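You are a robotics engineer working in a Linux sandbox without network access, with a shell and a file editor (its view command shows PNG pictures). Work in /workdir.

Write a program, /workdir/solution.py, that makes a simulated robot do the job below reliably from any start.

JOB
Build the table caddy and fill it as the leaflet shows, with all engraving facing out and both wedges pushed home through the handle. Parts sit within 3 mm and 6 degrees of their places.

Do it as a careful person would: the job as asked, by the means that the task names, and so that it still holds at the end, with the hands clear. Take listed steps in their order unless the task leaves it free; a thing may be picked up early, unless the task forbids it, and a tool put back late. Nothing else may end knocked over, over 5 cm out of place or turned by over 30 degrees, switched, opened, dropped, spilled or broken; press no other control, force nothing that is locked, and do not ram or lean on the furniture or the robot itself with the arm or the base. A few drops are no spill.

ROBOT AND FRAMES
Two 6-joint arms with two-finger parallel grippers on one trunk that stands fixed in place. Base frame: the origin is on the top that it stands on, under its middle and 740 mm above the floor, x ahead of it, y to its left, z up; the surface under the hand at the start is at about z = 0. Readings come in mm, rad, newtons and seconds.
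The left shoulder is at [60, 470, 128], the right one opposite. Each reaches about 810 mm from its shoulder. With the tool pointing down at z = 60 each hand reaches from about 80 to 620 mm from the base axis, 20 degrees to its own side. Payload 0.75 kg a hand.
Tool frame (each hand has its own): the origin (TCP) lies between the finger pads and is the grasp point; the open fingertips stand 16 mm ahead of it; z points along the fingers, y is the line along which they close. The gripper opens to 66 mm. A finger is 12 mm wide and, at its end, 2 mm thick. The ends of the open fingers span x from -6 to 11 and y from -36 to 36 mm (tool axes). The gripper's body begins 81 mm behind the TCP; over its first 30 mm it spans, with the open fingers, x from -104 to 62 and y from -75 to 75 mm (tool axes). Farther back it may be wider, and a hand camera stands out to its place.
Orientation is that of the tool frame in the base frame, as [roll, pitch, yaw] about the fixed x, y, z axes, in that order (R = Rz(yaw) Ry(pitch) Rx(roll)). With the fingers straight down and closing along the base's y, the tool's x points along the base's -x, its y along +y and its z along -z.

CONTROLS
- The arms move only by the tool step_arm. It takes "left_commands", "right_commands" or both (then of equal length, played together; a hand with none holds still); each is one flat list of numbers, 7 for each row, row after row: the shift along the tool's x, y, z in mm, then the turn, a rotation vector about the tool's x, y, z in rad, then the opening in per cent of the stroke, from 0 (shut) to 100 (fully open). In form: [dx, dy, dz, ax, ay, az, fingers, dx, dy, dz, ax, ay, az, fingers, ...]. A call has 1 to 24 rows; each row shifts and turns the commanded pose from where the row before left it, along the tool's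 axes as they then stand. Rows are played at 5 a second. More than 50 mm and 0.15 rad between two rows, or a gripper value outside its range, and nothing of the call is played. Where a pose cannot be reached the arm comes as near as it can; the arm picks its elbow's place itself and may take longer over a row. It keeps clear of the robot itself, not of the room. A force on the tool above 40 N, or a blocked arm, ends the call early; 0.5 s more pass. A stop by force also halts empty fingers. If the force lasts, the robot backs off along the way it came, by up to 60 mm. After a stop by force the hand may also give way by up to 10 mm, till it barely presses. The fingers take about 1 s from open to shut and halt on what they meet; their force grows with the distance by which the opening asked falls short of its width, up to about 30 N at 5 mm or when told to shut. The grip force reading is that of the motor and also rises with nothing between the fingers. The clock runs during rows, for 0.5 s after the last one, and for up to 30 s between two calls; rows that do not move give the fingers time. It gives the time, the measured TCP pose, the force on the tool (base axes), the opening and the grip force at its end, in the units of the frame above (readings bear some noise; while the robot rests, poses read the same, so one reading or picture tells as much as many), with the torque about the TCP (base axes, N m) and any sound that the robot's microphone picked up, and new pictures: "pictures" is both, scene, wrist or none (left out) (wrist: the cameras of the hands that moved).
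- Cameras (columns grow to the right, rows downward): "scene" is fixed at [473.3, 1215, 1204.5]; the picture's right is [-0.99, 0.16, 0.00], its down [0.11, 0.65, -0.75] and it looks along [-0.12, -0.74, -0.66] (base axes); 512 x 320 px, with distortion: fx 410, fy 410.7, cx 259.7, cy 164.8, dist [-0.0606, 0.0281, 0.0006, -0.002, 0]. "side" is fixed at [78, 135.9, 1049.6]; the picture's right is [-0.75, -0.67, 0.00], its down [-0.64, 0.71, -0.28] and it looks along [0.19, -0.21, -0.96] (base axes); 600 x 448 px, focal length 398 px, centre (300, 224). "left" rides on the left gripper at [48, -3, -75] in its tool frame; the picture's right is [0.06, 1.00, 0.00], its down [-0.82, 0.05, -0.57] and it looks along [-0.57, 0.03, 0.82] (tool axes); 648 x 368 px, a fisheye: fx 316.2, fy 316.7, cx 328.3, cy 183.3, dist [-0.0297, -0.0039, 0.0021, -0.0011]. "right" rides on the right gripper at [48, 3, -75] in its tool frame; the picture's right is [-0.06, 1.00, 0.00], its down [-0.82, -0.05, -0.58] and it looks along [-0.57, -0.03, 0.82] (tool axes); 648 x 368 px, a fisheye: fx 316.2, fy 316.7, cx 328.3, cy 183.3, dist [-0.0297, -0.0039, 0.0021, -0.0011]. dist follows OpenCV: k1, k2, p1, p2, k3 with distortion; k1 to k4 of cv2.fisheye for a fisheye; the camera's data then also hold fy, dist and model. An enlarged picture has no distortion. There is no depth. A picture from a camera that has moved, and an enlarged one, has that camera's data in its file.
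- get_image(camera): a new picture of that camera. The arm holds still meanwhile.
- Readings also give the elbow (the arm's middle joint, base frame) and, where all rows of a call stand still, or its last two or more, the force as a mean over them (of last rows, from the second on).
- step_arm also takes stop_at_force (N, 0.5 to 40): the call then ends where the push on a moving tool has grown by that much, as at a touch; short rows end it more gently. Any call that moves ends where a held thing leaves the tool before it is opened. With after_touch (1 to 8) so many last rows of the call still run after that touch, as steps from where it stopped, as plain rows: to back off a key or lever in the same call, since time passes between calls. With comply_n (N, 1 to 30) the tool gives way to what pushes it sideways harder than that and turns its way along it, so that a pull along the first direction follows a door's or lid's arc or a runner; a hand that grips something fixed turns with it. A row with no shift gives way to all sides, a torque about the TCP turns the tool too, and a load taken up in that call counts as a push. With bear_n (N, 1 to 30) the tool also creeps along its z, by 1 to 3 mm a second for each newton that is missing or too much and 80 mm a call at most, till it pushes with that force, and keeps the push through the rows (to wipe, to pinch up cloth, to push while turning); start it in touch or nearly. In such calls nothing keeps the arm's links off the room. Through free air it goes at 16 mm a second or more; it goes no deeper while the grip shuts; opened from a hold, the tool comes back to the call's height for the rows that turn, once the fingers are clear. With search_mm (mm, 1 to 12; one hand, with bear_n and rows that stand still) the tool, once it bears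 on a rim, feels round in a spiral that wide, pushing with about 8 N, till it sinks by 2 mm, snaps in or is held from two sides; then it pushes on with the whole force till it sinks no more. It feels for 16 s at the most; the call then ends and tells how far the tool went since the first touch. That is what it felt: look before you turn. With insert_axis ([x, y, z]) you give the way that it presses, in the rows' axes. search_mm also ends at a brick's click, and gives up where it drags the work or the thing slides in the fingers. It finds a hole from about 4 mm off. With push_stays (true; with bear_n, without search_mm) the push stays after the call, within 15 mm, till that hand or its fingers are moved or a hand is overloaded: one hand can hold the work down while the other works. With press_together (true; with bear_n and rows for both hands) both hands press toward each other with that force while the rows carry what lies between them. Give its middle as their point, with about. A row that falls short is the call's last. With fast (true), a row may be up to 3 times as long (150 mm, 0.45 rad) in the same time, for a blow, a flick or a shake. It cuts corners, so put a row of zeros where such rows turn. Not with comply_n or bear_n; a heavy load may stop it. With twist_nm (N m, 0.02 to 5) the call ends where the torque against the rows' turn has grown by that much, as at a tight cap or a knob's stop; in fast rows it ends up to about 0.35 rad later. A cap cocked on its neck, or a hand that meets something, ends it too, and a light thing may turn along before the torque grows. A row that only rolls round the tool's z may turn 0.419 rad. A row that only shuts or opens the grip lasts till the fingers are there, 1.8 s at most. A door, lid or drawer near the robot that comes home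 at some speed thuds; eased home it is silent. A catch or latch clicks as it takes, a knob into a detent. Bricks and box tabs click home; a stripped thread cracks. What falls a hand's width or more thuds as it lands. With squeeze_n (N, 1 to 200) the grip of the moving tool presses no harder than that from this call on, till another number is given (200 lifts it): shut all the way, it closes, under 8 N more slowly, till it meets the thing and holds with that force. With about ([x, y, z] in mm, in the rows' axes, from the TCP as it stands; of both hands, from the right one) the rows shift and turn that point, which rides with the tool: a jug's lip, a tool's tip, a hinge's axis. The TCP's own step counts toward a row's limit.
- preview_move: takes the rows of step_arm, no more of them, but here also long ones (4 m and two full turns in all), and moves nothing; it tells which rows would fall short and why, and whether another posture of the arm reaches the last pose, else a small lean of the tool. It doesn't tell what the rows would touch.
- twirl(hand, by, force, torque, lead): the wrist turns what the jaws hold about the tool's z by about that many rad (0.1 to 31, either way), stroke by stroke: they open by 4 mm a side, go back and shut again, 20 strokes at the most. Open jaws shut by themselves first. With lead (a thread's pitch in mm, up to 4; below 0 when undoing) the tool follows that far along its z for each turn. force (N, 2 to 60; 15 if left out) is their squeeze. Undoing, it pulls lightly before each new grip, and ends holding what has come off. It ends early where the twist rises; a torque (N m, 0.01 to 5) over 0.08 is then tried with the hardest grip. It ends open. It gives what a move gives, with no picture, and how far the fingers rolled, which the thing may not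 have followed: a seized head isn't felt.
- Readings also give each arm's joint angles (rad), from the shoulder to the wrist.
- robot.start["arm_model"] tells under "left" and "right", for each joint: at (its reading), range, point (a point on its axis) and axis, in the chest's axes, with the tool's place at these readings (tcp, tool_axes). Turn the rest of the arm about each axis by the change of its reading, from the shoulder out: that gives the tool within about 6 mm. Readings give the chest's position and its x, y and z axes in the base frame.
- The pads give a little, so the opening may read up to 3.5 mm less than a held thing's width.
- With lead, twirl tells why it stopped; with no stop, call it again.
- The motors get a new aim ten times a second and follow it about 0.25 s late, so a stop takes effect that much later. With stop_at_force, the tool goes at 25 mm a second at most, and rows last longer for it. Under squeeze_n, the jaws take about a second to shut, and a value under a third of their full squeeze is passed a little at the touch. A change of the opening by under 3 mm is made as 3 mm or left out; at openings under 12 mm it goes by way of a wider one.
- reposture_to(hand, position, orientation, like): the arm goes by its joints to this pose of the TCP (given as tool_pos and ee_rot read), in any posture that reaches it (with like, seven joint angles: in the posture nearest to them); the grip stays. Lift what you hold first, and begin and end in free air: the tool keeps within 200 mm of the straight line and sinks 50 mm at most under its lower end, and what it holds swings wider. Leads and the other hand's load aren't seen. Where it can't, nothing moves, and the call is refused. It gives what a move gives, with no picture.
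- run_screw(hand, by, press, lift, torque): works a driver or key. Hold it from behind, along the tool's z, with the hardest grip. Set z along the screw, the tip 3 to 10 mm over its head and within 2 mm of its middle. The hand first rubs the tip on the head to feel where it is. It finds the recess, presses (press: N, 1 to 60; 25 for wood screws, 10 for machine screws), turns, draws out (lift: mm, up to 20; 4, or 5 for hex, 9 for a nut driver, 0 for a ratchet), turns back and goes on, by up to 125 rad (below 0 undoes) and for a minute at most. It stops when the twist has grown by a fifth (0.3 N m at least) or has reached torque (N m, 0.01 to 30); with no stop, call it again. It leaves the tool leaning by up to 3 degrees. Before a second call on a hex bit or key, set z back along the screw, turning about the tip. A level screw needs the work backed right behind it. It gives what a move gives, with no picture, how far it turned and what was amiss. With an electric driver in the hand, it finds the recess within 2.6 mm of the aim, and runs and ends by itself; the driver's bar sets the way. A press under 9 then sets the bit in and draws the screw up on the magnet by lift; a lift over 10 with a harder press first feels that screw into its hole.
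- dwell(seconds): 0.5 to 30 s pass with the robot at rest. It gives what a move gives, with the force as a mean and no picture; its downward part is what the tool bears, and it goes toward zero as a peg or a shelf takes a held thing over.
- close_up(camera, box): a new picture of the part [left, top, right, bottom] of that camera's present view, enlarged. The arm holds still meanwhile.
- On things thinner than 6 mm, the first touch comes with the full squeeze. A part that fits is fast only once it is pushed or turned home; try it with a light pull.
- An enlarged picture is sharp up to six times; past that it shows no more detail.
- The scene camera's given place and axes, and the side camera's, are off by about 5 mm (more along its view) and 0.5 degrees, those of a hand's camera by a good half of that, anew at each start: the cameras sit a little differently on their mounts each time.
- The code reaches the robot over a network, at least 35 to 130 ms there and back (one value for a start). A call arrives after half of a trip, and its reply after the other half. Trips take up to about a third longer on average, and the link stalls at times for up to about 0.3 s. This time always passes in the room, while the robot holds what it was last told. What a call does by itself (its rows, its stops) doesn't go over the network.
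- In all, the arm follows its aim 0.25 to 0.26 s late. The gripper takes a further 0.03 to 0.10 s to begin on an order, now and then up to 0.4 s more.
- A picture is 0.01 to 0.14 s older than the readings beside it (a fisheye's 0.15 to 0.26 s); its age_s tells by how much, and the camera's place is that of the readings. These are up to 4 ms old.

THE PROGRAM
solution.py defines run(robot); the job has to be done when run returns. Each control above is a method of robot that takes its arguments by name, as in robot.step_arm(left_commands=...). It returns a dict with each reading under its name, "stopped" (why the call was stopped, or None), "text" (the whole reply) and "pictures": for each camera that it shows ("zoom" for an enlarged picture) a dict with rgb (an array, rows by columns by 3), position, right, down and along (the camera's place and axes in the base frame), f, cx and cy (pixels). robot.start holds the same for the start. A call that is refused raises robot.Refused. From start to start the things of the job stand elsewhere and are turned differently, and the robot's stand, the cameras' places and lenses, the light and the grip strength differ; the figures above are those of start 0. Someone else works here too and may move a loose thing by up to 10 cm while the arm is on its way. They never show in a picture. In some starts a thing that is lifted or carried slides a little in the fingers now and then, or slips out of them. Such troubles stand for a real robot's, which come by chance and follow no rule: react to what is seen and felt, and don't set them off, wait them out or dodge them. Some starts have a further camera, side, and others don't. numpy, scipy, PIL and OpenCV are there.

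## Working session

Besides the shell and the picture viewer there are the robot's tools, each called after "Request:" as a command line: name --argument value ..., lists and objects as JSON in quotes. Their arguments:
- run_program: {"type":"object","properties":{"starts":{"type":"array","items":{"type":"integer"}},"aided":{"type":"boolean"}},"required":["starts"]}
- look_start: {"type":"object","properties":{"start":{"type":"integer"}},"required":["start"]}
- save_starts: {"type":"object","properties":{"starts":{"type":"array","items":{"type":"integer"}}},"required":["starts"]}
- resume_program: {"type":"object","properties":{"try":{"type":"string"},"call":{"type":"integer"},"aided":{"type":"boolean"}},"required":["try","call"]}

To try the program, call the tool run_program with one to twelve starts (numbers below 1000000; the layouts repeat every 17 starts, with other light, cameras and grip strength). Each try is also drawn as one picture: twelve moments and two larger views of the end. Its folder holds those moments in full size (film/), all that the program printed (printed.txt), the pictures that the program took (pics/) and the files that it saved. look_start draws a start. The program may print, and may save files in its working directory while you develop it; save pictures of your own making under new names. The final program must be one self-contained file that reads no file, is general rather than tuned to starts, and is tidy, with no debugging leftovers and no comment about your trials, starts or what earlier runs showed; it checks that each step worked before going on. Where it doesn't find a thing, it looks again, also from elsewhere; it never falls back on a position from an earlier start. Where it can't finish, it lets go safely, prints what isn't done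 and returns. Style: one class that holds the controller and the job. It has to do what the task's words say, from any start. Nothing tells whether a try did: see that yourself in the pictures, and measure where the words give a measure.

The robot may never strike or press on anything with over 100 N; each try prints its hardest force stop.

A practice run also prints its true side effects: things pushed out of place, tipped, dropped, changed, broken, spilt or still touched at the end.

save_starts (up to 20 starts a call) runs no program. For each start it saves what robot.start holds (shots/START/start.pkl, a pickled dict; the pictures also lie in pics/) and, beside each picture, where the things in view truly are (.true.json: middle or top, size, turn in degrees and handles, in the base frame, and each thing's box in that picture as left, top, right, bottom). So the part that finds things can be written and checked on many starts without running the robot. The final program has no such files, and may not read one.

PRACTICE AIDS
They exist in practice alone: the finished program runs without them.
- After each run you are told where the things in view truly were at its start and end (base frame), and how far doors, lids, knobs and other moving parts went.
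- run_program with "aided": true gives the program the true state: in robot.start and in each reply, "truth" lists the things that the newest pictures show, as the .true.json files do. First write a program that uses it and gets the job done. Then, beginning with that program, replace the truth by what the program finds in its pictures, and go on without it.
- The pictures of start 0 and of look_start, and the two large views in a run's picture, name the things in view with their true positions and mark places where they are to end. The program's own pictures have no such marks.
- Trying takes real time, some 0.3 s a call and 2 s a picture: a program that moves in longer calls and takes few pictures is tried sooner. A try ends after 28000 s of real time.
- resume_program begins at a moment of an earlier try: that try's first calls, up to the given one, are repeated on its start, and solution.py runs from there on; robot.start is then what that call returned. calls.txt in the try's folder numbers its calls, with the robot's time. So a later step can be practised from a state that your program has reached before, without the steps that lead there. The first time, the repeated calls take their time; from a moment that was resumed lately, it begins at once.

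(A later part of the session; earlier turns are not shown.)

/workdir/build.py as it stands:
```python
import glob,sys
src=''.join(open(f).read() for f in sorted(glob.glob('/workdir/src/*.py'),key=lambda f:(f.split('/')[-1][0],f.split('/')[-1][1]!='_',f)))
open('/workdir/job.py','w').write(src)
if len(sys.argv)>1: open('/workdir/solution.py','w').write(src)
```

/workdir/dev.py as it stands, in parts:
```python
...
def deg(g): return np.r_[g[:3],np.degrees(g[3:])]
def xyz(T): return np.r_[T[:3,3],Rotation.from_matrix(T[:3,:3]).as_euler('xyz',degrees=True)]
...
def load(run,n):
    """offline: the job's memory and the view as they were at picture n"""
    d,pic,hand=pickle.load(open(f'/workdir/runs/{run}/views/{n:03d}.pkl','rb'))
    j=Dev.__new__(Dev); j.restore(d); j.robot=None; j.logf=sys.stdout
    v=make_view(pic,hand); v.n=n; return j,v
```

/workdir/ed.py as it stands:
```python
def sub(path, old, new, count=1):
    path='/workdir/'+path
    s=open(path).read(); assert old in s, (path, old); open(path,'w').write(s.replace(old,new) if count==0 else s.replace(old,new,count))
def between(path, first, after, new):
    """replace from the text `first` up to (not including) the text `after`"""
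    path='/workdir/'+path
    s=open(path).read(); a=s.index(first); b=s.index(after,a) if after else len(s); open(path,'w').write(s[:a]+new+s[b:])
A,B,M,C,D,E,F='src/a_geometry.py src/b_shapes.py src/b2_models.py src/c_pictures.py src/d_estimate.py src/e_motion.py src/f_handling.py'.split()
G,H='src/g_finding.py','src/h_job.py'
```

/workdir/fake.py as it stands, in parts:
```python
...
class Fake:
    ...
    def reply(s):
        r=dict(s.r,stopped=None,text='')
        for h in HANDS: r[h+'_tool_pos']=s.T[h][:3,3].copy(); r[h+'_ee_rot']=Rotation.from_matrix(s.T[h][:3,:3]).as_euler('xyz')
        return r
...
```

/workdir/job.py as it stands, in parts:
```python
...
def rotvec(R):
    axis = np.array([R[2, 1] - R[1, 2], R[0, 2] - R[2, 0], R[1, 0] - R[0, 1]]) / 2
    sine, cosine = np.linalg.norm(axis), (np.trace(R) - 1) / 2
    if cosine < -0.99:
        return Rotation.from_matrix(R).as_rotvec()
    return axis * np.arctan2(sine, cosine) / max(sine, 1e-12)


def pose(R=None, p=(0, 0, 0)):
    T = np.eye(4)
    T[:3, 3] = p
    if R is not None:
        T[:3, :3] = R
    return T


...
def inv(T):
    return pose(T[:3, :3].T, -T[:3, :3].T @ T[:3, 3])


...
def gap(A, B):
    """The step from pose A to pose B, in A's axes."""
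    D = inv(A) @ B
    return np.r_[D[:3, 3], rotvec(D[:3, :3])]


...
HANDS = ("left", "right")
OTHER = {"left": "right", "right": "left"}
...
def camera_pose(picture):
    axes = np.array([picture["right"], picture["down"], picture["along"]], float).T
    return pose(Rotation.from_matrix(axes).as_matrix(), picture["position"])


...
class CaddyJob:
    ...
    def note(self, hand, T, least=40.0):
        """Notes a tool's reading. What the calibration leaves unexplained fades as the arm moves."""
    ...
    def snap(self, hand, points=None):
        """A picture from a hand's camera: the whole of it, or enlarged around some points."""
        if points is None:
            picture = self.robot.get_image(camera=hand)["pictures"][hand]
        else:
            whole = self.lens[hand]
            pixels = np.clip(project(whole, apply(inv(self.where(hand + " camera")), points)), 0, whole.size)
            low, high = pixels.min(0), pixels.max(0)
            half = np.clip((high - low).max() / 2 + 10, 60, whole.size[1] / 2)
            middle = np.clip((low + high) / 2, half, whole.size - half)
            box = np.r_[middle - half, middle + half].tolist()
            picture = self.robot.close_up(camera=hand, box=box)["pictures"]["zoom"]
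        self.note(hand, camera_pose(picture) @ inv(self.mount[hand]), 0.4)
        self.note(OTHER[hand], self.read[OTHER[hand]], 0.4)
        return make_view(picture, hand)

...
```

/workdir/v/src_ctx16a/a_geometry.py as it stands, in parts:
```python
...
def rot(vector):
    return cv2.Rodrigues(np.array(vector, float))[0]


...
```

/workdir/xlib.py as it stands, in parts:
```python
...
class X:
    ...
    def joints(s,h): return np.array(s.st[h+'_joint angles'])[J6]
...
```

```bash
cd /workdir && awk '$0 ~ /15[67][0-9]\.[0-9]/' runs/071_start158/calls.txt | cut -c1-260 | head -40; cat > t2.py <<'E'
from dev import *
import sys
run=sys.argv[1]
for n in range(int(sys.argv[2]),int(sys.argv[3])):
    j,v=load(run,n); hand='right'
    print(n,v.hand,'t',round(j.reply['time'],1),'reply',j.reply[hand+'_tool_pos'],np.degrees(j.reply[hand+'_ee_rot']).round(2),'noted',xyz(j.read[hand]).round(2),'q',np.degrees(j.joints[hand]).round(2))
E
python3 t2.py 071_start158 308 322
```

```text
876 1561.6 s step_arm
877 1564.4 s step_arm
878 1567.1 s step_arm
879 1567.2 s close_up
880 1567.5 s close_up
881 1570.6 s step_arm
882 1573.4 s step_arm
883 1573.5 s close_up
884 1573.8 s close_up
885 1576.8 s step_arm
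886 1576.9 s close_up
887 1577.1 s close_up
888 1578.9 s step_arm
308 right t 1558.1 reply [147.9, 27.3, 162.0] [178.48   0.4  -38.27] noted [147.01  25.2  162.04 178.31   0.44 -38.34] q [ 79.56  31.47  56.84   1.18  92.98 -62.05]
309 left t 1558.1 reply [147.9, 27.3, 162.0] [178.48   0.4  -38.27] noted [147.01  25.2  162.04 178.31   0.44 -38.34] q [ 79.56  31.47  56.84   1.18  92.98 -62.05]
310 right t 1567.1 reply [145.7, 27.4, 148.4] [178.82  -0.92 -38.39] noted [144.95  25.31 148.25 178.61  -0.87 -38.44] q [ 80.31  31.69  59.09  -0.1   90.85 -61.24]
311 left t 1567.1 reply [145.7, 27.4, 148.4] [178.82  -0.92 -38.39] noted [144.95  25.31 148.25 178.61  -0.87 -38.44] q [ 80.31  31.69  59.09  -0.1   90.85 -61.24]
312 right t 1573.4 reply [145.4, 26.7, 148.1] [178.82  -1.2  -38.22] noted [144.61  24.37 148.2  178.68  -1.18 -38.21] q [ 80.45  31.53  59.39  -0.4   90.82 -61.33]
313 left t 1573.4 reply [145.4, 26.7, 148.1] [178.82  -1.2  -38.22] noted [144.61  24.37 148.2  178.68  -1.18 -38.21] q [ 80.45  31.53  59.39  -0.4   90.82 -61.33]
314 right t 1576.8 reply [145.1, 27.1, 149.2] [178.76  -1.43 -38.22] noted [144.33  24.74 148.96 178.6   -1.36 -38.19] q [ 80.53  31.74  58.89  -0.52  91.26 -61.26]
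315 left t 1576.8 reply [145.1, 27.1, 149.2] [178.76  -1.43 -38.22] noted [144.33  24.74 148.96 178.6   -1.36 -38.19] q [ 80.53  31.74  58.89  -0.52  91.26 -61.26]
316 right t 1580.3 reply [145.4, 27.4, 144.7] [178.71  -1.43 -38.1 ] noted [144.3   25.27 144.56 178.51  -1.36 -38.07] q [ 80.53  31.95  59.36  -0.48  90.64 -61.37]
317 left t 1580.3 reply [145.4, 27.4, 144.7] [178.71  -1.43 -38.1 ] noted [144.3   25.27 144.56 178.51  -1.36 -38.07] q [ 80.53  31.95  59.36  -0.48  90.64 -61.37]
318 right t 1584.8 reply [144.8, 27.0, 146.8] [178.88  -1.38 -38.22] noted [143.98  24.91 146.12 178.72  -1.42 -38.18] q [ 80.62  31.7   59.48  -0.63  90.61 -61.18]
319 left t 1584.8 reply [144.8, 27.0, 146.8] [178.88  -1.38 -38.22] noted [143.98  24.91 146.12 178.72  -1.42 -38.18] q [ 80.62  31.7   59.48  -0.63  90.61 -61.18]
320 right t 1591.1 reply [145.4, 26.0, 148.3] [179.28  -1.38 -38.33] noted [144.31  23.9  148.38 179.11  -1.34 -38.37] q [ 80.61  31.13  60.02  -0.74  90.27 -61.01]
321 left t 1591.1 reply [145.4, 26.0, 148.3] [179.28  -1.38 -38.33] noted [144.31  23.9  148.38 179.11  -1.34 -38.37] q [ 80.61  31.13  60.02  -0.74  90.27 -61.01]
```

```bash
cd /workdir && cat > t3.py <<'E'
from dev import *
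import sys,glob
for run in sys.argv[1:]:
  for d in sorted(glob.glob('runs/'+run+'*')):
    files=sorted(glob.glob(d+'/views/*.pkl')); rows={h:[] for h in HANDS}
    for f in files[::6]:
        m,pic,hand=pickle.load(open(f,'rb')); r=m['reply']
        T=pose(Rotation.from_euler('xyz',r[hand+'_ee_rot']).as_matrix(),r[hand+'_tool_pos'])
        rows[hand].append(deg(gap(T,camera_pose(pic)@inv(m['mount'][hand]))))
    for h in HANDS:
        a=np.array(rows[h]); print(d[5:],h,len(a),'median',np.median(a,0).round(2),'mad',np.median(np.abs(a-np.median(a,0)),0).round(2))
E
python3 t3.py 071 070
```

```text
071_start156 left 51 median [ 0.35 -0.78 -0.28 -0.01 -0.    0.07] mad [0.17 0.31 0.11 0.02 0.03 0.03]
071_start156 right 26 median [-0.81 -1.27 -0.01  0.02 -0.    0.02] mad [0.44 0.57 0.17 0.04 0.02 0.03]
071_start157 left 48 median [-0.2   0.33  0.09  0.    0.01  0.06] mad [0.22 0.18 0.16 0.04 0.03 0.03]
071_start157 right 30 median [-0.25  1.9  -0.28  0.06 -0.1   0.03] mad [0.42 0.16 0.12 0.04 0.03 0.02]
071_start158 left 50 median [-0.15  0.52 -0.03 -0.08 -0.1   0.  ] mad [0.15 0.23 0.11 0.03 0.03 0.03]
071_start158 right 67 median [ 0.71  2.07 -0.25 -0.17 -0.03  0.03] mad [0.23 0.27 0.21 0.03 0.03 0.03]
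071_start159 left 56 median [ 0.09  0.77  0.13 -0.07 -0.09 -0.05] mad [0.21 0.18 0.09 0.04 0.04 0.03]
071_start159 right 52 median [ 1.59  0.97 -0.08 -0.25 -0.03  0.04] mad [0.15 0.48 0.25 0.03 0.06 0.03]
071_start160 left 54 median [-0.55  0.13 -0.01 -0.02  0.05 -0.01] mad [0.28 0.15 0.14 0.04 0.03 0.02]
071_start160 right 27 median [-0.4   1.08 -0.4  -0.02 -0.02  0.01] mad [0.35 0.34 0.19 0.04 0.05 0.02]
071_start161 left 49 median [-0.17  0.03 -0.16 -0.01 -0.06 -0.04] mad [0.2  0.13 0.09 0.03 0.03 0.03]
071_start161 right 32 median [-0.9   0.99 -0.1  -0.05  0.01  0.02] mad [0.23 0.17 0.13 0.04 0.02 0.02]
070_start150 left 68 median [ 0.14 -0.63 -0.04 -0.04 -0.07  0.01] mad [0.17 0.26 0.18 0.03 0.03 0.03]
070_start150 right 63 median [-0.93 -0.33 -0.06 -0.01 -0.04 -0.04] mad [0.34 0.36 0.18 0.04 0.04 0.03]
070_start151 left 34 median [-0.13  0.76  0.34  0.03 -0.06 -0.02] mad [0.28 0.19 0.21 0.04 0.02 0.03]
070_start151 right 41 median [ 0.7   1.38 -0.37 -0.1  -0.09  0.02] mad [0.16 0.41 0.19 0.03 0.04 0.02]
070_start152 left 40 median [ 0.67  0.34  0.02 -0.03  0.09 -0.02] mad [0.29 0.33 0.11 0.03 0.03 0.02]
070_start152 right 28 median [ 0.57 -0.8  -0.02 -0.05 -0.01  0.03] mad [0.48 0.37 0.18 0.03 0.04 0.02]
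070_start153 left 43 median [ 0.58 -0.24 -0.08 -0.05 -0.01 -0.05] mad [0.2  0.23 0.13 0.02 0.03 0.02]
070_start153 right 27 median [-0.21 -0.6   0.19 -0.05  0.06  0.01] mad [0.48 0.61 0.17 0.02 0.03 0.02]
070_start154 left 56 median [ 0.54  0.21  0.16  0.01 -0.07  0.02] mad [0.29 0.19 0.14 0.03 0.04 0.02]
070_start154 right 23 median [ 1.53 -0.88 -0.04 -0.01  0.02 -0.01] mad [0.67 0.33 0.19 0.02 0.02 0.02]
070_start155 left 38 median [ 1.2   0.42 -0.14 -0.    0.05  0.03] mad [0.47 0.2  0.16 0.03 0.03 0.03]
070_start155 right 41 median [ 1.64 -0.98  0.17  0.06  0.11 -0.  ] mad [0.6  0.34 0.15 0.03 0.06 0.03]
```

```bash
cd /workdir && cat > t4.py <<'E'
from dev import *
import sys,glob
from scipy.optimize import least_squares
for run in sys.argv[1:]:
  for d in sorted(glob.glob('runs/'+run+'*')):
    files=sorted(glob.glob(d+'/views/*.pkl')); rows={h:[] for h in HANDS}
    for f in files[::3]:
        m,pic,hand=pickle.load(open(f,'rb')); r=m['reply']
        T=pose(Rotation.from_euler('xyz',r[hand+'_ee_rot']).as_matrix(),r[hand+'_tool_pos'])
        rows[hand].append((T,camera_pose(pic),np.array(pic['position']),pic['rgb'].shape[1]==648,m['mount'][hand],np.array(r[hand+'_joint angles'])))
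    pickle.dump(rows,open('v/rows_'+d[5:]+'.pkl','wb'))
    for h in HANDS:
        T=np.array([r[0] for r in rows[h]]); P=np.array([r[2] for r in rows[h]])
        b=(P-T[:,:3,3]).ravel()
        A1=T[:,:3,:3].reshape(-1,3); A2=np.hstack([A1,np.tile(np.eye(3),(len(T),1))])
        out=[]
        for A in (A1,A2):
            x=np.linalg.lstsq(A,b,rcond=None)[0]; res=(b-A@x).reshape(-1,3); out.append(f'x {x.round(2)} med|res| {np.median(np.linalg.norm(res,axis=1)):.2f}')
        print(d[5:],h,len(T),'mount',rows[h][0][4][:3,3].round(2),*out,sep='  ')
E
python3 t4.py 071; grep -n 'def camera_pose' -A8 src/*.py; cat start0/pics/000_right.json | head -40 | tr -d '\n ' | cut -c1-700
```

```text
071_start156  left  89  mount  [ 47.82  -2.32 -74.81]  x [ 48.1   -2.99 -75.09] med|res| 0.50  x [ 47.6   -2.89 -75.26  -0.31   0.59  -0.38] med|res| 0.24
071_start156  right  64  mount  [ 47.97   3.81 -74.71]  x [ 47.15   2.85 -74.58] med|res| 0.85  x [ 47.57   2.81 -75.29  -0.42   1.04  -0.5 ] med|res| 0.23
071_start157  left  91  mount  [ 47.72  -3.7  -74.83]  x [ 47.44  -3.09 -74.75] med|res| 0.50  x [ 47.57  -2.84 -75.23  -0.23  -0.65  -0.4 ] med|res| 0.23
071_start157  right  64  mount  [ 47.96   1.85 -74.73]  x [ 47.91   3.4  -74.91] med|res| 0.86  x [ 47.56   2.86 -75.2   -0.54  -1.06  -0.47] med|res| 0.28
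071_start158  left  124  mount  [ 47.27  -3.4  -74.72]  x [ 47.33  -2.95 -74.68] med|res| 0.42  x [ 47.58  -2.85 -75.29   0.11  -0.69  -0.42] med|res| 0.26
071_start158  right  109  mount  [ 47.52   1.78 -74.81]  x [ 48.13   3.35 -74.96] med|res| 0.72  x [ 47.57   2.84 -75.29  -0.01  -1.13  -0.5 ] med|res| 0.26
071_start159  left  119  mount  [ 47.23  -3.19 -75.01]  x [ 47.57  -2.58 -74.82] med|res| 0.44  x [ 47.56  -2.83 -75.26   0.46  -0.26  -0.37] med|res| 0.23
071_start159  right  96  mount  [ 46.69   2.34 -75.08]  x [ 48.17   2.78 -75.12] med|res| 0.74  x [ 47.58   2.85 -75.25   0.78  -0.6   -0.37] med|res| 0.23
071_start160  left  95  mount  [ 48.24  -3.35 -74.9 ]  x [ 47.63  -3.22 -74.97] med|res| 0.44  x [ 47.56  -2.85 -75.4   -0.44  -0.34  -0.45] med|res| 0.27
071_start160  right  66  mount  [ 48.63   2.35 -74.66]  x [ 47.71   3.31 -74.93] med|res| 0.75  x [ 47.64   2.82 -75.14  -0.85  -0.42  -0.26] med|res| 0.25
071_start161  left  96  mount  [ 47.71  -3.13 -74.92]  x [ 47.66  -3.14 -74.99] med|res| 0.36  x [ 47.52  -2.86 -75.34  -0.41  -0.15  -0.35] med|res| 0.24
071_start161  right  66  mount  [ 48.39   2.53 -74.77]  x [ 47.58   3.32 -74.97] med|res| 0.60  x [ 47.58   2.85 -75.27  -0.75  -0.18  -0.3 ] med|res| 0.27
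src/c_pictures.py:3:def camera_pose(picture):
src/c_pictures.py-4-    axes = np.array([picture["right"], picture["down"], picture["along"]], float).T
src/c_pictures.py-5-    return pose(Rotation.from_matrix(axes).as_matrix(), picture["position"])
src/c_pictures.py-6-
src/c_pictures.py-7-
src/c_pictures.py-8-def make_lens(picture):
src/c_pictures.py-9-    return Record(focal=np.array([picture["f"], picture.get("fy", picture["f"])]),
src/c_pictures.py-10-                  centre=np.array([picture["cx"], picture["cy"]]) - 0.5, size=np.array(picture["rgb"].shape[1::-1]),
src/c_pictures.py-11-                  fisheye=picture["dist"] if picture.get("model") == "fisheye" else None)
{"position":[284.2,-254.2,353.9],"right":[0.0551,0.9984,-0.0115],"down":[0.8245,-0.039,0.5646],"along":[0.5632,-0.0407,-0.8253],"f":316.2,"cx":328.3,"cy":183.3,"fy":316.7,"dist":[-0.0297,-0.0039,0.0021,-0.0011],"model":"fisheye","age_s":0.186}
```

```bash
cd /workdir && grep -n 'def arm_frames' -B14 -A50 src/a_geometry.py | head -120; cat > t5.py <<'E'
from dev import *
import sys,glob
from scipy.optimize import least_squares
for f in sorted(glob.glob('v/rows_071*')):
    rows=pickle.load(open(f,'rb'))
    for h in HANDS:
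        T=np.array([r[0] for r in rows[h]]); C=np.array([r[1] for r in rows[h]]); M0=rows[h][0][4]
        def res(x):
            M=pose(M0[:3,:3]@rot(x[:3]),x[3:6]); P=C@inv(M)
            dr=Rotation.from_matrix(P[:,:3,:3]@T[:,:3,:3].transpose(0,2,1)).as_rotvec()
            return np.c_[P[:,:3,3]-T[:,:3,3]-x[6:9],(dr-x[9:12])*100]
        s=least_squares(lambda x:res(x).ravel(),np.r_[0,0,0,M0[:3,3],np.zeros(6)],loss='soft_l1',f_scale=0.2); x=s.x; r=res(x)
        M=pose(M0[:3,:3]@rot(x[:3]),x[3:6])
        B=np.linalg.lstsq(np.c_[T[:,:3,3]-T[:,:3,3].mean(0),np.ones(len(T))],r[:,:3],rcond=None)[0]
        print(f[7:-4],h,'M',xyz(M).round(2),'c',x[6:9],'a',np.degrees(x[9:]).round(2),'res50',np.median(np.abs(r),0).round(2),'90',np.percentile(np.linalg.norm(r[:,:3],axis=1),[90,99]).round(2),'slope*1000',(B[:3]*1000).round(1).ravel())
E
python3 t5.py
```

```text
181-ELBOW, FOREARM, TOOL = np.array([59.55, 0, 300]), 300.0, 199.7
182-JOINT_LOW = np.array([-2.6, -1.3, 0.42, -2.3, 0.25, -3.0])
183-JOINT_HIGH = np.array([2.6, 1.18, 2.9, 2.3, 2.15, 3.0])
184-STROKE = 66.0
185-TIP, PAD = 16.0, 2.5
186-
187-FINGER = solid([*corners(-3.5, 8.5, 0, 2, TIP, TIP), *corners(-26, 32, 5, 29, -40, -58)], 4.0)
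188-PALM = [block(-22, 27, -75, 75, -96, -76), block(-20, 25, -48, 48, -76, -56),
189-        block(-108, -55, -27, 27, -137, -86), block(42, 64, -13, 13, -98, -76),
190-        block(-60, 27, -35, 35, -205, -96, step=20)]
191-UPPER_ARM = [block(-35, 80, -45, 45, 60, 335, step=40)]
192-LOWER_ARM = [block(-32, 32, -38, 38, -30, FOREARM + 25, step=25)]
193-
194-
195:def arm_frames(hand, q):
196-    """The frames of the six joints and of the tool."""
197-    frames, T = [], pose(None, SHOULDER[hand])
198-    for angle, axis, link in zip(q, (2, 1, 1, 2, 1, 2), (0, 0, ELBOW, (0, 0, FOREARM), 0, 0)):
199-        T = T @ pose(rot(np.eye(3)[axis] * angle), link)
200-        frames.append(T)
201-    return frames + [T @ shift(z=TOOL)]
202-
203-
204-def arm_joints(hand, T):
205-    """The joint angles for a tool pose, with the elbow up and the wrist bent forward."""
206-    x, y, z = T[:3, 3] - TOOL * T[:3, 2] - SHOULDER[hand]
207-    upper, crook = np.linalg.norm(ELBOW), np.arctan2(ELBOW[0], ELBOW[2])
208-    cosine = (x * x + y * y + z * z - upper ** 2 - FOREARM ** 2) / (2 * upper * FOREARM)
209-    bend = np.arccos(np.clip(cosine, -1, 1))
210-    waist = np.arctan2(y, x)
211-    lean = (np.arctan2(np.hypot(x, y), z) - crook
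212-            - np.arctan2(FOREARM * np.sin(bend), upper + FOREARM * np.cos(bend)))
213-    M = (rot((0, 0, waist)) @ rot((0, lean + bend + crook, 0))).T @ T[:3, :3]
214-    return np.array([waist, lean, bend + crook, np.arctan2(M[1, 2], M[0, 2]),
215-                     np.arccos(np.clip(M[2, 2], -1, 1)), np.arctan2(M[2, 1], -M[2, 0])])
216-
217-
218-def joint_twists(frames):
219-    """The tool's twist about the base's origin for a turn of each joint."""
220-    axes = np.array([T[:3, k] for T, k in zip(frames, (2, 1, 1, 2, 1, 2))])
221-    return np.vstack([np.cross([T[:3, 3] for T in frames[:6]], axes).T, axes.T])
222-
223-
224-def joint_loads(frames, twists):
225-    """The moment of the arm's weight about each joint, in kg m."""
226-    masses = np.array([apply(frames[1], ELBOW / 2), apply(frames[2], (0, 0, FOREARM / 2)),
227-                       apply(frames[6], (-10, 0, -110))])
228-    rise = twists[2] + masses[:, 1:2] * twists[3] - masses[:, 0:1] * twists[4]
229-    carried = np.array([[1, 1, 0, 0, 0, 0], [1, 1, 1, 0, 0, 0], [1, 1, 1, 1, 1, 1]])
230-    return -0.8 * (rise * carried).sum(0) / 1000
231-
232-
233-def gripper(tool, opening):
234-    """The (pose, solids) pairs of a gripper, the fingers first."""
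235-    return [(tool @ np.diag([1.0, side, 1, 1]) @ shift(y=opening / 2), [FINGER]) for side in (1, -1)] + [(tool, PALM)]
236-
237-
238-@functools.lru_cache
239-def empty_gripper(opening):
240-    return gather(gripper(np.eye(4), opening))
241-
242-
243-def links(hand, q):
244-    frames = arm_frames(hand, q)
245-    return [(frames[1], UPPER_ARM), (frames[2], LOWER_ARM)]
071_start156 left M [ 47.59  -2.92 -75.27 -35.1    0.01  86.57] c [-0.31  0.58 -0.39] a [-0.01 -0.   -0.03] res50 [0.08 0.1  0.11 0.04 0.04 0.06] 90 [0.38 0.54] slope*1000 [-0.2  0.2  0.2 -0.2  0.3 -0.   0.  -0.6  0. ]
071_start156 right M [ 47.57   2.79 -75.3  -35.1   -0.    93.42] c [-0.41  1.05 -0.52] a [-0.   -0.01 -0.03] res50 [0.1  0.13 0.1  0.05 0.03 0.06] 90 [0.41 0.49] slope*1000 [ 0.1  0.2  0.3  0.1  0.   0.1 -0.2  0.3  0.2]
071_start157 left M [ 47.58  -2.83 -75.22 -35.1   -0.    86.59] c [-0.3  -0.61 -0.43] a [0.04 0.06 0.01] res50 [0.12 0.1  0.11 0.04 0.03 0.05] 90 [0.37 0.53] slope*1000 [ 0.1 -0.2  0.2 -0.1  0.3 -0.2  0.2 -0.1  0. ]
071_start157 right M [ 47.55   2.83 -75.27 -35.1   -0.01  93.43] c [-0.62 -1.02 -0.47] a [ 0.04  0.06 -0.01] res50 [0.12 0.12 0.1  0.04 0.04 0.04] 90 [0.36 0.93] slope*1000 [-0.  -0.1  0.1  0.1  0.2  0.   0.5  0.2  1.8]
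071_start158 left M [ 47.6   -2.81 -75.28 -35.11   0.01  86.55] c [ 0.09 -0.73 -0.34] a [-0.05  0.03  0.03] res50 [0.11 0.08 0.1  0.05 0.04 0.05] 90 [0.39 0.6 ] slope*1000 [-0.2 -0.2 -0.3 -0.   0.2  0.4 -0.1 -0.1 -0.5]
071_start158 right M [ 47.57   2.89 -75.29 -35.1   -0.    93.42] c [-0.06 -1.2  -0.52] a [-0.06  0.03  0.06] res50 [0.09 0.11 0.13 0.04 0.04 0.05] 90 [0.37 0.44] slope*1000 [ 0.1  0.2  0.1 -0.1  0.   0.1  0.2  0.2  0.6]
071_start159 left M [ 47.53  -2.81 -75.34 -35.1   -0.    86.57] c [ 0.4  -0.39 -0.37] a [-0.13  0.06 -0.  ] res50 [0.11 0.1  0.09 0.04 0.04 0.04] 90 [0.41 0.59] slope*1000 [ 0.2 -0.1  0.4 -0.4  0.2 -0.3 -0.1 -0.2 -0.1]
071_start159 right M [ 47.59   2.84 -75.2  -35.1    0.    93.42] c [ 0.72 -0.73 -0.38] a [-0.12  0.05 -0.  ] res50 [0.1  0.09 0.11 0.05 0.04 0.05] 90 [0.45 0.61] slope*1000 [ 0.3  0.4  0.5 -0.1  0.3  0.1 -0.1 -0.3  0.8]
071_start160 left M [ 47.54  -2.85 -75.43 -35.1    0.01  86.57] c [-0.41 -0.4  -0.43] a [-0.05 -0.03  0.01] res50 [0.1  0.09 0.11 0.04 0.05 0.04] 90 [0.38 0.53] slope*1000 [-0.3 -0.3 -0.2  0.1  0.1 -0.2 -0.2  0.1  0.2]
071_start160 right M [ 47.62   2.82 -75.15 -35.11   0.01  93.43] c [-0.81 -0.48 -0.32] a [-0.06 -0.04  0.01] res50 [0.11 0.08 0.1  0.04 0.04 0.04] 90 [0.37 0.46] slope*1000 [-0.2  0.1  0.1  0.2  0.1 -0.   0.6  0.   0. ]
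071_start161 left M [ 47.52  -2.75 -75.36 -35.1    0.    86.57] c [-0.41 -0.16 -0.37] a [-0.01  0.01  0.1 ] res50 [0.11 0.1  0.11 0.04 0.04 0.05] 90 [0.38 0.46] slope*1000 [ 0.   0.  -0.1  0.2  0.2  0.5 -0.3 -0.   0. ]
071_start161 right M [ 47.58   3.   -75.22 -35.09  -0.01  93.47] c [-0.77 -0.19 -0.24] a [ 0.01 -0.    0.14] res50 [0.1  0.12 0.13 0.05 0.04 0.04] 90 [0.4  0.44] slope*1000 [ 0.   0.1  0.3 -0.   0.1  0.1  0.2 -0.3  0.1]
```

```bash
cd /workdir && cat > t6.py <<'E'
from dev import *
import sys,glob
allr=[]
for d in sorted(glob.glob('runs/071*')+glob.glob('runs/069*')):
    files=sorted(glob.glob(d+'/views/*.pkl')); rows={h:[] for h in HANDS}
    for f in files:
        m,pic,hand=pickle.load(open(f,'rb')); r=m['reply']; s=1 if hand=='left' else -1
        M=pose(Rotation.from_euler('xyz',[-35.1,0,90-3.43*s],degrees=True).as_matrix(),[47.57,-2.85*s,-75.27])
        T=pose(Rotation.from_euler('xyz',r[hand+'_ee_rot']).as_matrix(),r[hand+'_tool_pos']); P=camera_pose(pic)@inv(M)
        rows[hand].append((int(f[-7:-4]),*(P-T)[:3,3],*np.degrees(rotvec(P[:3,:3]@T[:3,:3].T))))
    for h in HANDS:
        a=np.array(rows[h]); a[:,1:]-=np.median(a[:,1:],0); allr.append(a)
        e=np.linalg.norm(a[:,1:4],axis=1); k=np.argsort(-e)[:4]
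        print(d[5:],h,len(a),[(int(a[i,0]),round(e[i],1)) for i in k],'rot max',np.linalg.norm(a[:,4:],axis=1).max().round(2))
a=np.vstack(allr); print(a[:,1:].std(0))
E
python3 t6.py
```

```text
069_start144 left 230 [(442, np.float64(0.6)), (142, np.float64(0.5)), (203, np.float64(0.5)), (434, np.float64(0.5))] rot max 0.12
069_start144 right 217 [(21, np.float64(0.5)), (277, np.float64(0.5)), (69, np.float64(0.5)), (62, np.float64(0.5))] rot max 0.12
069_start145 left 191 [(183, np.float64(0.6)), (235, np.float64(0.5)), (267, np.float64(0.5)), (326, np.float64(0.5))] rot max 0.14
069_start145 right 183 [(177, np.float64(1.5)), (173, np.float64(1.5)), (175, np.float64(1.5)), (171, np.float64(1.5))] rot max 0.14
069_start146 left 200 [(370, np.float64(0.6)), (205, np.float64(0.5)), (118, np.float64(0.5)), (34, np.float64(0.5))] rot max 0.12
069_start146 right 189 [(194, np.float64(0.6)), (4, np.float64(0.5)), (157, np.float64(0.5)), (21, np.float64(0.5))] rot max 0.11
069_start147 left 265 [(216, np.float64(0.7)), (450, np.float64(0.6)), (48, np.float64(0.6)), (448, np.float64(0.6))] rot max 0.17
069_start147 right 256 [(162, np.float64(0.9)), (359, np.float64(0.6)), (480, np.float64(0.5)), (79, np.float64(0.5))] rot max 0.14
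069_start148 left 195 [(30, np.float64(0.6)), (39, np.float64(0.6)), (97, np.float64(0.6)), (105, np.float64(0.5))] rot max 0.15
069_start148 right 183 [(305, np.float64(0.6)), (208, np.float64(0.5)), (327, np.float64(0.5)), (303, np.float64(0.5))] rot max 0.15
069_start149 left 197 [(305, np.float64(0.6)), (98, np.float64(0.6)), (108, np.float64(0.5)), (187, np.float64(0.5))] rot max 0.16
069_start149 right 202 [(81, np.float64(0.5)), (83, np.float64(0.5)), (238, np.float64(0.5)), (259, np.float64(0.5))] rot max 0.11
071_start156 left 264 [(256, np.float64(0.5)), (83, np.float64(0.5)), (448, np.float64(0.5)), (418, np.float64(0.5))] rot max 0.13
071_start156 right 195 [(292, np.float64(0.5)), (316, np.float64(0.5)), (281, np.float64(0.5)), (158, np.float64(0.5))] rot max 0.12
071_start157 left 265 [(44, np.float64(0.8)), (193, np.float64(0.6)), (405, np.float64(0.6)), (191, np.float64(0.6))] rot max 0.16
071_start157 right 200 [(190, np.float64(1.8)), (57, np.float64(0.6)), (330, np.float64(0.5)), (41, np.float64(0.5))] rot max 0.15
071_start158 left 380 [(58, np.float64(2.1)), (612, np.float64(0.7)), (679, np.float64(0.6)), (345, np.float64(0.6))] rot max 0.16
071_start158 right 319 [(318, np.float64(0.7)), (51, np.float64(0.6)), (254, np.float64(0.6)), (561, np.float64(0.6))] rot max 0.12
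071_start159 left 354 [(572, np.float64(0.7)), (309, np.float64(0.6)), (574, np.float64(0.6)), (216, np.float64(0.6))] rot max 0.25
071_start159 right 291 [(131, np.float64(0.7)), (49, np.float64(0.6)), (127, np.float64(0.6)), (129, np.float64(0.6))] rot max 0.12
071_start160 left 278 [(59, np.float64(0.7)), (150, np.float64(0.6)), (461, np.float64(0.6)), (69, np.float64(0.6))] rot max 0.12
071_start160 right 204 [(449, np.float64(2.2)), (356, np.float64(0.6)), (111, np.float64(0.5)), (265, np.float64(0.5))] rot max 0.66
071_start161 left 279 [(74, np.float64(0.6)), (193, np.float64(0.5)), (156, np.float64(0.5)), (269, np.float64(0.5))] rot max 0.12
071_start161 right 205 [(219, np.float64(0.6)), (39, np.float64(0.5)), (221, np.float64(0.5)), (213, np.float64(0.5))] rot max 0.11
[0.19 0.18 0.17 0.04 0.03 0.04]
```

```bash
cd /workdir && python3 - <<'E'
from ed import *
sub(D,'''        self.note(hand, camera_pose(picture) @ inv(self.mount[hand]), 0.4)
        self.note(OTHER[hand], self.read[OTHER[hand]], 0.4)
''','''        for either in HANDS:
            self.note(either, self.read[either], 0.4)
''')
E
python3 build.py; cat dev_all.py; cp dev_all.py solution.py; grep -n 'camera_pose' src/*.py
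```

```text
import sys
sys.path.insert(0,'/workdir')
from aid import *
def run(robot):
    j=Aid(robot)
    j.guarded(j.do_job)
src/c_pictures.py:3:def camera_pose(picture):
src/d_estimate.py:21:            self.mount[hand] = inv(self.read[hand]) @ camera_pose(robot.start["pictures"][hand])
```

Request:
run_program --starts '[158,159,162,163,164,165]' --aided true

```text
start 158: the program ran to its end; ended at 1833 s after 985 calls; force stops 0; side effects: none; picture: runs/072_start158/film.png
truly, at the start (base frame, mm): caddy base middle [150.0, -31.0, 5.0], turned 93.0 degrees; caddy end wall middle [240.0, 245.0, 40.0], turned -90.0 degrees; engraved caddy wall middle [350.0, 245.0, 37.0], turned -90.0 degrees; caddy end wall middle [295.0, 245.0, 40.0], turned -90.0 degrees; engraved caddy wall middle [405.0, 245.0, 37.0], turned -90.0 degrees; caddy handle middle [460.0, 245.0, 75.0], turned -90.0 degrees; ketchup bottle middle [585.0, -405.0, 73.0], turned 20.0 degrees; mustard bottle middle [277.0, 60.0, 73.0], turned 72.0 degrees; salt shaker middle [546.0, -254.0, 44.0], turned 37.0 degrees; pepper shaker middle [423.0, -435.0, 44.0], turned -69.0 degrees; toothpick dispenser middle [276.0, -485.0, 44.0], turned 117.0 degrees; caddy deck middle [315.0, -290.0, 23.0], turned -90.0 degrees; caddy wedge middle [445.0, -37.0, 24.0], turned -90.0 degrees; caddy wedge middle [445.0, -102.0, 24.0], turned -90.0 degrees; menu plaque middle [445.0, 50.0, 64.0], turned -90.0 degrees; caddy leaflet middle [608.0, 6.0, 133.0], turned -92.0 degrees
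truly, at the end (base frame, mm): caddy base middle [218.0, 9.0, 5.0], turned 180.0 degrees; caddy end wall middle [314.0, 10.0, 34.0], turned -90.0 degrees; engraved caddy wall middle [218.0, -47.0, 31.0], turned 0.0 degrees; caddy end wall middle [122.0, 9.0, 34.0], turned -90.0 degrees; engraved caddy wall middle [218.0, 65.0, 31.0], turned 180.0 degrees; caddy handle middle [218.0, 9.0, 69.0], turned 0.0 degrees; ketchup bottle middle [285.0, -20.0, 84.0], turned 132.0 degrees; mustard bottle middle [152.0, -20.0, 84.0], turned 53.0 degrees; salt shaker middle [285.0, 37.0, 55.0], turned -15.0 degrees; pepper shaker middle [152.0, 37.0, 55.0], turned 69.0 degrees; toothpick dispenser middle [219.0, -27.0, 54.0], turned -165.0 degrees; caddy deck middle [218.0, 9.0, 63.0], turned -180.0 degrees; caddy wedge middle [194.0, 10.0, 82.0], turned -90.0 degrees; caddy wedge middle [242.0, 10.0, 82.0], turned -90.0 degrees; menu plaque middle [217.0, 56.0, 67.0], turned -180.0 degrees

start 159: the program ran to its end; ended at 1940 s after 1018 calls; force stops 0; side effects: none; picture: runs/072_start159/film.png
truly, at the start (base frame, mm): caddy base middle [195.0, -42.0, 5.0], turned -95.0 degrees; caddy end wall middle [240.0, 245.0, 40.0], turned -90.0 degrees; engraved caddy wall middle [350.0, 245.0, 37.0], turned -90.0 degrees; caddy end wall middle [295.0, 245.0, 40.0], turned -90.0 degrees; engraved caddy wall middle [405.0, 245.0, 37.0], turned -90.0 degrees; caddy handle middle [460.0, 245.0, 75.0], turned -90.0 degrees; ketchup bottle middle [337.0, 15.0, 73.0], turned 16.0 degrees; mustard bottle middle [365.0, 97.0, 73.0], turned 63.0 degrees; salt shaker middle [209.0, -469.0, 44.0], turned 28.0 degrees; pepper shaker middle [490.0, -248.0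, 44.0], turned 155.0 degrees; toothpick dispenser middle [349.0, -578.0, 44.0], turned -80.0 degrees; caddy deck middle [315.0, -290.0, 23.0], turned -90.0 degrees; caddy wedge middle [445.0, -37.0, 24.0], turned -90.0 degrees; caddy wedge middle [445.0, -102.0, 24.0], turned -90.0 degrees; menu plaque middle [445.0, 50.0, 64.0], turned -90.0 degrees; caddy leaflet middle [607.0, 18.0, 133.0], turned -92.0 degrees
truly, at the end (base frame, mm): caddy base middle [228.0, 15.0, 5.0], turned -180.0 degrees; caddy end wall middle [324.0, 15.0, 34.0], turned -90.0 degrees; engraved caddy wall middle [228.0, -41.0, 31.0], turned 0.0 degrees; caddy end wall middle [132.0, 14.0, 34.0], turned -90.0 degrees; engraved caddy wall middle [227.0, 71.0, 31.0], turned -180.0 degrees; caddy handle middle [227.0, 15.0, 69.0], turned 0.0 degrees; ketchup bottle middle [294.0, -14.0, 84.0], turned -147.0 degrees; mustard bottle middle [163.0, -14.0, 84.0], turned 56.0 degrees; salt shaker middle [294.0, 42.0, 55.0], turned 72.0 degrees; pepper shaker middle [162.0, 41.0, 55.0], turned -70.0 degrees; toothpick dispenser middle [228.0, -23.0, 54.0], turned 111.0 degrees; caddy deck middle [227.0, 15.0, 63.0], turned -180.0 degrees; caddy wedge middle [203.0, 16.0, 82.0], turned -90.0 degrees; caddy wedge middle [251.0, 16.0, 82.0], turned -90.0 degrees; menu plaque middle [227.0, 62.0, 67.0], turned -180.0 degrees

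start 162: the program ran to its end; ended at 1955 s after 1023 calls; force stops 0; side effects: none; picture: runs/072_start162/film.png
truly, at the start (base frame, mm): caddy base middle [219.0, 0.0, 5.0], turned 127.0 degrees; caddy end wall middle [190.0, 245.0, 40.0], turned -90.0 degrees; engraved caddy wall middle [300.0, 245.0, 37.0], turned -90.0 degrees; caddy end wall middle [245.0, 245.0, 40.0], turned -90.0 degrees; engraved caddy wall middle [355.0, 245.0, 37.0], turned -90.0 degrees; caddy handle middle [410.0, 245.0, 75.0], turned -90.0 degrees; ketchup bottle middle [449.0, -312.0, 73.0], turned -120.0 degrees; mustard bottle middle [383.0, -190.0, 73.0], turned 77.0 degrees; salt shaker middle [274.0, -550.0, 44.0], turned 51.0 degrees; pepper shaker middle [289.0, -484.0, 44.0], turned -64.0 degrees; toothpick dispenser middle [365.0, -439.0, 44.0], turned -130.0 degrees; caddy deck middle [265.0, -290.0, 23.0], turned -90.0 degrees; caddy wedge middle [395.0, -37.0, 24.0], turned -90.0 degrees; caddy wedge middle [395.0, -102.0, 24.0], turned -90.0 degrees; menu plaque middle [395.0, 50.0, 64.0], turned -90.0 degrees; caddy leaflet middle [544.0, -15.0, 133.0], turned -93.0 degrees
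truly, at the end (base frame, mm): caddy base middle [220.0, 6.0, 5.0], turned 179.0 degrees; caddy end wall middle [316.0, 4.0, 34.0], turned -91.0 degrees; engraved caddy wall middle [219.0, -50.0, 31.0], turned -1.0 degrees; caddy end wall middle [124.0, 8.0, 34.0], turned -91.0 degrees; engraved caddy wall middle [222.0, 62.0, 31.0], turned 179.0 degrees; caddy handle middle [220.0, 6.0, 69.0], turned -1.0 degrees; ketchup bottle middle [287.0, -24.0, 84.0], turned -10.0 degrees; mustard bottle middle [155.0, -22.0, 84.0], turned 87.0 degrees; salt shaker middle [287.0, 32.0, 55.0], turned -138.0 degrees; pepper shaker middle [156.0, 35.0, 55.0], turned 87.0 degrees; toothpick dispenser middle [221.0, -31.0, 54.0], turned -52.0 degrees; caddy deck middle [220.0, 6.0, 63.0], turned 179.0 degrees; caddy wedge middle [196.0, 7.0, 82.0], turned -91.0 degrees; caddy wedge middle [244.0, 7.0, 82.0], turned -91.0 degrees; menu plaque middle [220.0, 54.0, 67.0], turned 179.0 degrees

start 163: the program ran to its end; ended at 1858 s after 1013 calls; force stops 0; side effects: none; picture: runs/072_start163/film.png
truly, at the start (base frame, mm): caddy base middle [199.0, -98.0, 5.0], turned -86.0 degrees; caddy end wall middle [190.0, 195.0, 40.0], turned -90.0 degrees; engraved caddy wall middle [300.0, 195.0, 37.0], turned -90.0 degrees; caddy end wall middle [245.0, 195.0, 40.0], turned -90.0 degrees; engraved caddy wall middle [355.0, 195.0, 37.0], turned -90.0 degrees; caddy handle middle [410.0, 195.0, 75.0], turned -90.0 degrees; ketchup bottle middle [382.0, -510.0, 73.0], turned 110.0 degrees; mustard bottle middle [389.0, -228.0, 73.0], turned -94.0 degrees; salt shaker middle [411.0, -394.0, 44.0], turned 88.0 degrees; pepper shaker middle [182.0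, -549.0, 44.0], turned -39.0 degrees; toothpick dispenser middle [381.0, -449.0, 44.0], turned 88.0 degrees; caddy deck middle [265.0, -340.0, 23.0], turned -90.0 degrees; caddy wedge middle [395.0, -87.0, 24.0], turned -90.0 degrees; caddy wedge middle [395.0, -152.0, 24.0], turned -90.0 degrees; menu plaque middle [395.0, 0.0, 64.0], turned -90.0 degrees; folded orange t-shirt middle [279.0, 833.0, 52.0], turned -90.0 degrees
truly, at the end (base frame, mm): caddy base middle [220.0, 13.0, 5.0], turned 2.0 degrees; caddy end wall middle [317.0, 16.0, 34.0], turned -88.0 degrees; engraved caddy wall middle [222.0, -43.0, 31.0], turned 2.0 degrees; caddy end wall middle [125.0, 10.0, 34.0], turned -88.0 degrees; engraved caddy wall middle [219.0, 69.0, 31.0], turned -178.0 degrees; caddy handle middle [220.0, 13.0, 69.0], turned 2.0 degrees; ketchup bottle middle [288.0, -14.0, 84.0], turned -113.0 degrees; mustard bottle middle [156.0, -18.0, 84.0], turned -66.0 degrees; salt shaker middle [287.0, 42.0, 55.0], turned 91.0 degrees; pepper shaker middle [155.0, 38.0, 55.0], turned 140.0 degrees; toothpick dispenser middle [222.0, -23.0, 54.0], turned -125.0 degrees; caddy deck middle [220.0, 13.0, 63.0], turned -178.0 degrees; caddy wedge middle [196.0, 13.0, 82.0], turned -88.0 degrees; caddy wedge middle [244.0, 14.0, 82.0], turned -88.0 degrees; menu plaque middle [218.0, 60.0, 67.0], turned -178.0 degrees

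start 164: the program ran to its end; ended at 2042 s after 1081 calls; force stops 0; side effects: none; picture: runs/072_start164/film.png
truly, at the start (base frame, mm): caddy base middle [209.0, 40.0, 5.0], turned -124.0 degrees; caddy end wall middle [190.0, 295.0, 40.0], turned -90.0 degrees; engraved caddy wall middle [300.0, 295.0, 37.0], turned -90.0 degrees; caddy end wall middle [245.0, 295.0, 40.0], turned -90.0 degrees; engraved caddy wall middle [355.0, 295.0, 37.0], turned -90.0 degrees; caddy handle middle [410.0, 295.0, 75.0], turned -90.0 degrees; ketchup bottle middle [608.0, -355.0, 73.0], turned 85.0 degrees; mustard bottle middle [375.0, -220.0, 73.0], turned -105.0 degrees; salt shaker middle [338.0, -499.0, 44.0], turned -125.0 degrees; pepper shaker middle [543.0, -396.0, 44.0], turned 22.0 degrees; toothpick dispenser middle [434.0, -397.0, 44.0], turned 73.0 degrees; caddy deck middle [265.0, -240.0, 23.0], turned -90.0 degrees; caddy wedge middle [395.0, 13.0, 24.0], turned -90.0 degrees; caddy wedge middle [395.0, -52.0, 24.0], turned -90.0 degrees; menu plaque middle [395.0, 100.0, 64.0], turned -90.0 degrees; caddy leaflet middle [540.0, 75.0, 133.0], turned -94.0 degrees
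truly, at the end (base frame, mm): caddy base middle [221.0, 20.0, 5.0], turned -177.0 degrees; caddy end wall middle [317.0, 26.0, 34.0], turned -87.0 degrees; engraved caddy wall middle [224.0, -36.0, 31.0], turned 3.0 degrees; caddy end wall middle [125.0, 15.0, 34.0], turned -87.0 degrees; engraved caddy wall middle [218.0, 76.0, 31.0], turned -177.0 degrees; caddy handle middle [221.0, 20.0, 69.0], turned 3.0 degrees; ketchup bottle middle [289.0, -6.0, 84.0], turned 54.0 degrees; mustard bottle middle [158.0, -12.0, 84.0], turned -86.0 degrees; salt shaker middle [286.0, 51.0, 55.0], turned 57.0 degrees; pepper shaker middle [152.0, 45.0, 55.0], turned 168.0 degrees; toothpick dispenser middle [223.0, -15.0, 54.0], turned 170.0 degrees; caddy deck middle [221.0, 20.0, 63.0], turned -177.0 degrees; caddy wedge middle [197.0, 20.0, 82.0], turned -87.0 degrees; caddy wedge middle [245.0, 22.0, 82.0], turned -86.0 degrees; menu plaque middle [218.0, 67.0, 67.0], turned -177.0 degrees; caddy leaflet middle [540.0, 75.0, 133.0], turned -94.0 degrees

start 165: the program ran to its end; ended at 1798 s after 974 calls; force stops 0; side effects: none; picture: runs/072_start165/film.png
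truly, at the start (base frame, mm): caddy base middle [254.0, 2.0, 5.0], turned -44.0 degrees; caddy end wall middle [240.0, 245.0, 40.0], turned -90.0 degrees; engraved caddy wall middle [350.0, 245.0, 37.0], turned -90.0 degrees; caddy end wall middle [295.0, 245.0, 40.0], turned -90.0 degrees; engraved caddy wall middle [405.0, 245.0, 37.0], turned -90.0 degrees; caddy handle middle [460.0, 245.0, 75.0], turned -90.0 degrees; ketchup bottle middle [508.0, -183.0, 73.0], turned 167.0 degrees; mustard bottle middle [509.0, -412.0, 73.0], turned 89.0 degrees; salt shaker middle [284.0, -519.0, 44.0], turned 131.0 degrees; pepper shaker middle [395.0, -448.0, 44.0], turned -107.0 degrees; toothpick dispenser middle [493.0, -263.0, 44.0], turned 155.0 degrees; caddy deck middle [315.0, -290.0, 23.0], turned -90.0 degrees; caddy wedge middle [445.0, -37.0, 24.0], turned -90.0 degrees; caddy wedge middle [445.0, -102.0, 24.0], turned -90.0 degrees; menu plaque middle [445.0, 50.0, 64.0], turned -90.0 degrees; caddy leaflet middle [608.0, 90.0, 133.0], turned -88.0 degrees
truly, at the end (base frame, mm): caddy base middle [217.0, 5.0, 5.0], turned -2.0 degrees; caddy end wall middle [313.0, 2.0, 34.0], turned -92.0 degrees; engraved caddy wall middle [215.0, -51.0, 31.0], turned -2.0 degrees; caddy end wall middle [121.0, 8.0, 34.0], turned -92.0 degrees; engraved caddy wall middle [219.0, 61.0, 31.0], turned 178.0 degrees; caddy handle middle [217.0, 5.0, 69.0], turned -2.0 degrees; ketchup bottle middle [283.0, -26.0, 84.0], turned -78.0 degrees; mustard bottle middle [151.0, -20.0, 84.0], turned 142.0 degrees; salt shaker middle [285.0, 31.0, 55.0], turned -179.0 degrees; pepper shaker middle [154.0, 35.0, 55.0], turned 24.0 degrees; toothpick dispenser middle [218.0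, -32.0, 54.0], turned -155.0 degrees; caddy deck middle [217.0, 5.0, 63.0], turned 178.0 degrees; caddy wedge middle [193.0, 7.0, 82.0], turned -92.0 degrees; caddy wedge middle [241.0, 5.0, 82.0], turned -91.0 degrees; menu plaque middle [218.0, 52.0, 67.0], turned 178.0 degrees; caddy leaflet middle [608.0, 90.0, 133.0], turned -88.0 degrees
```

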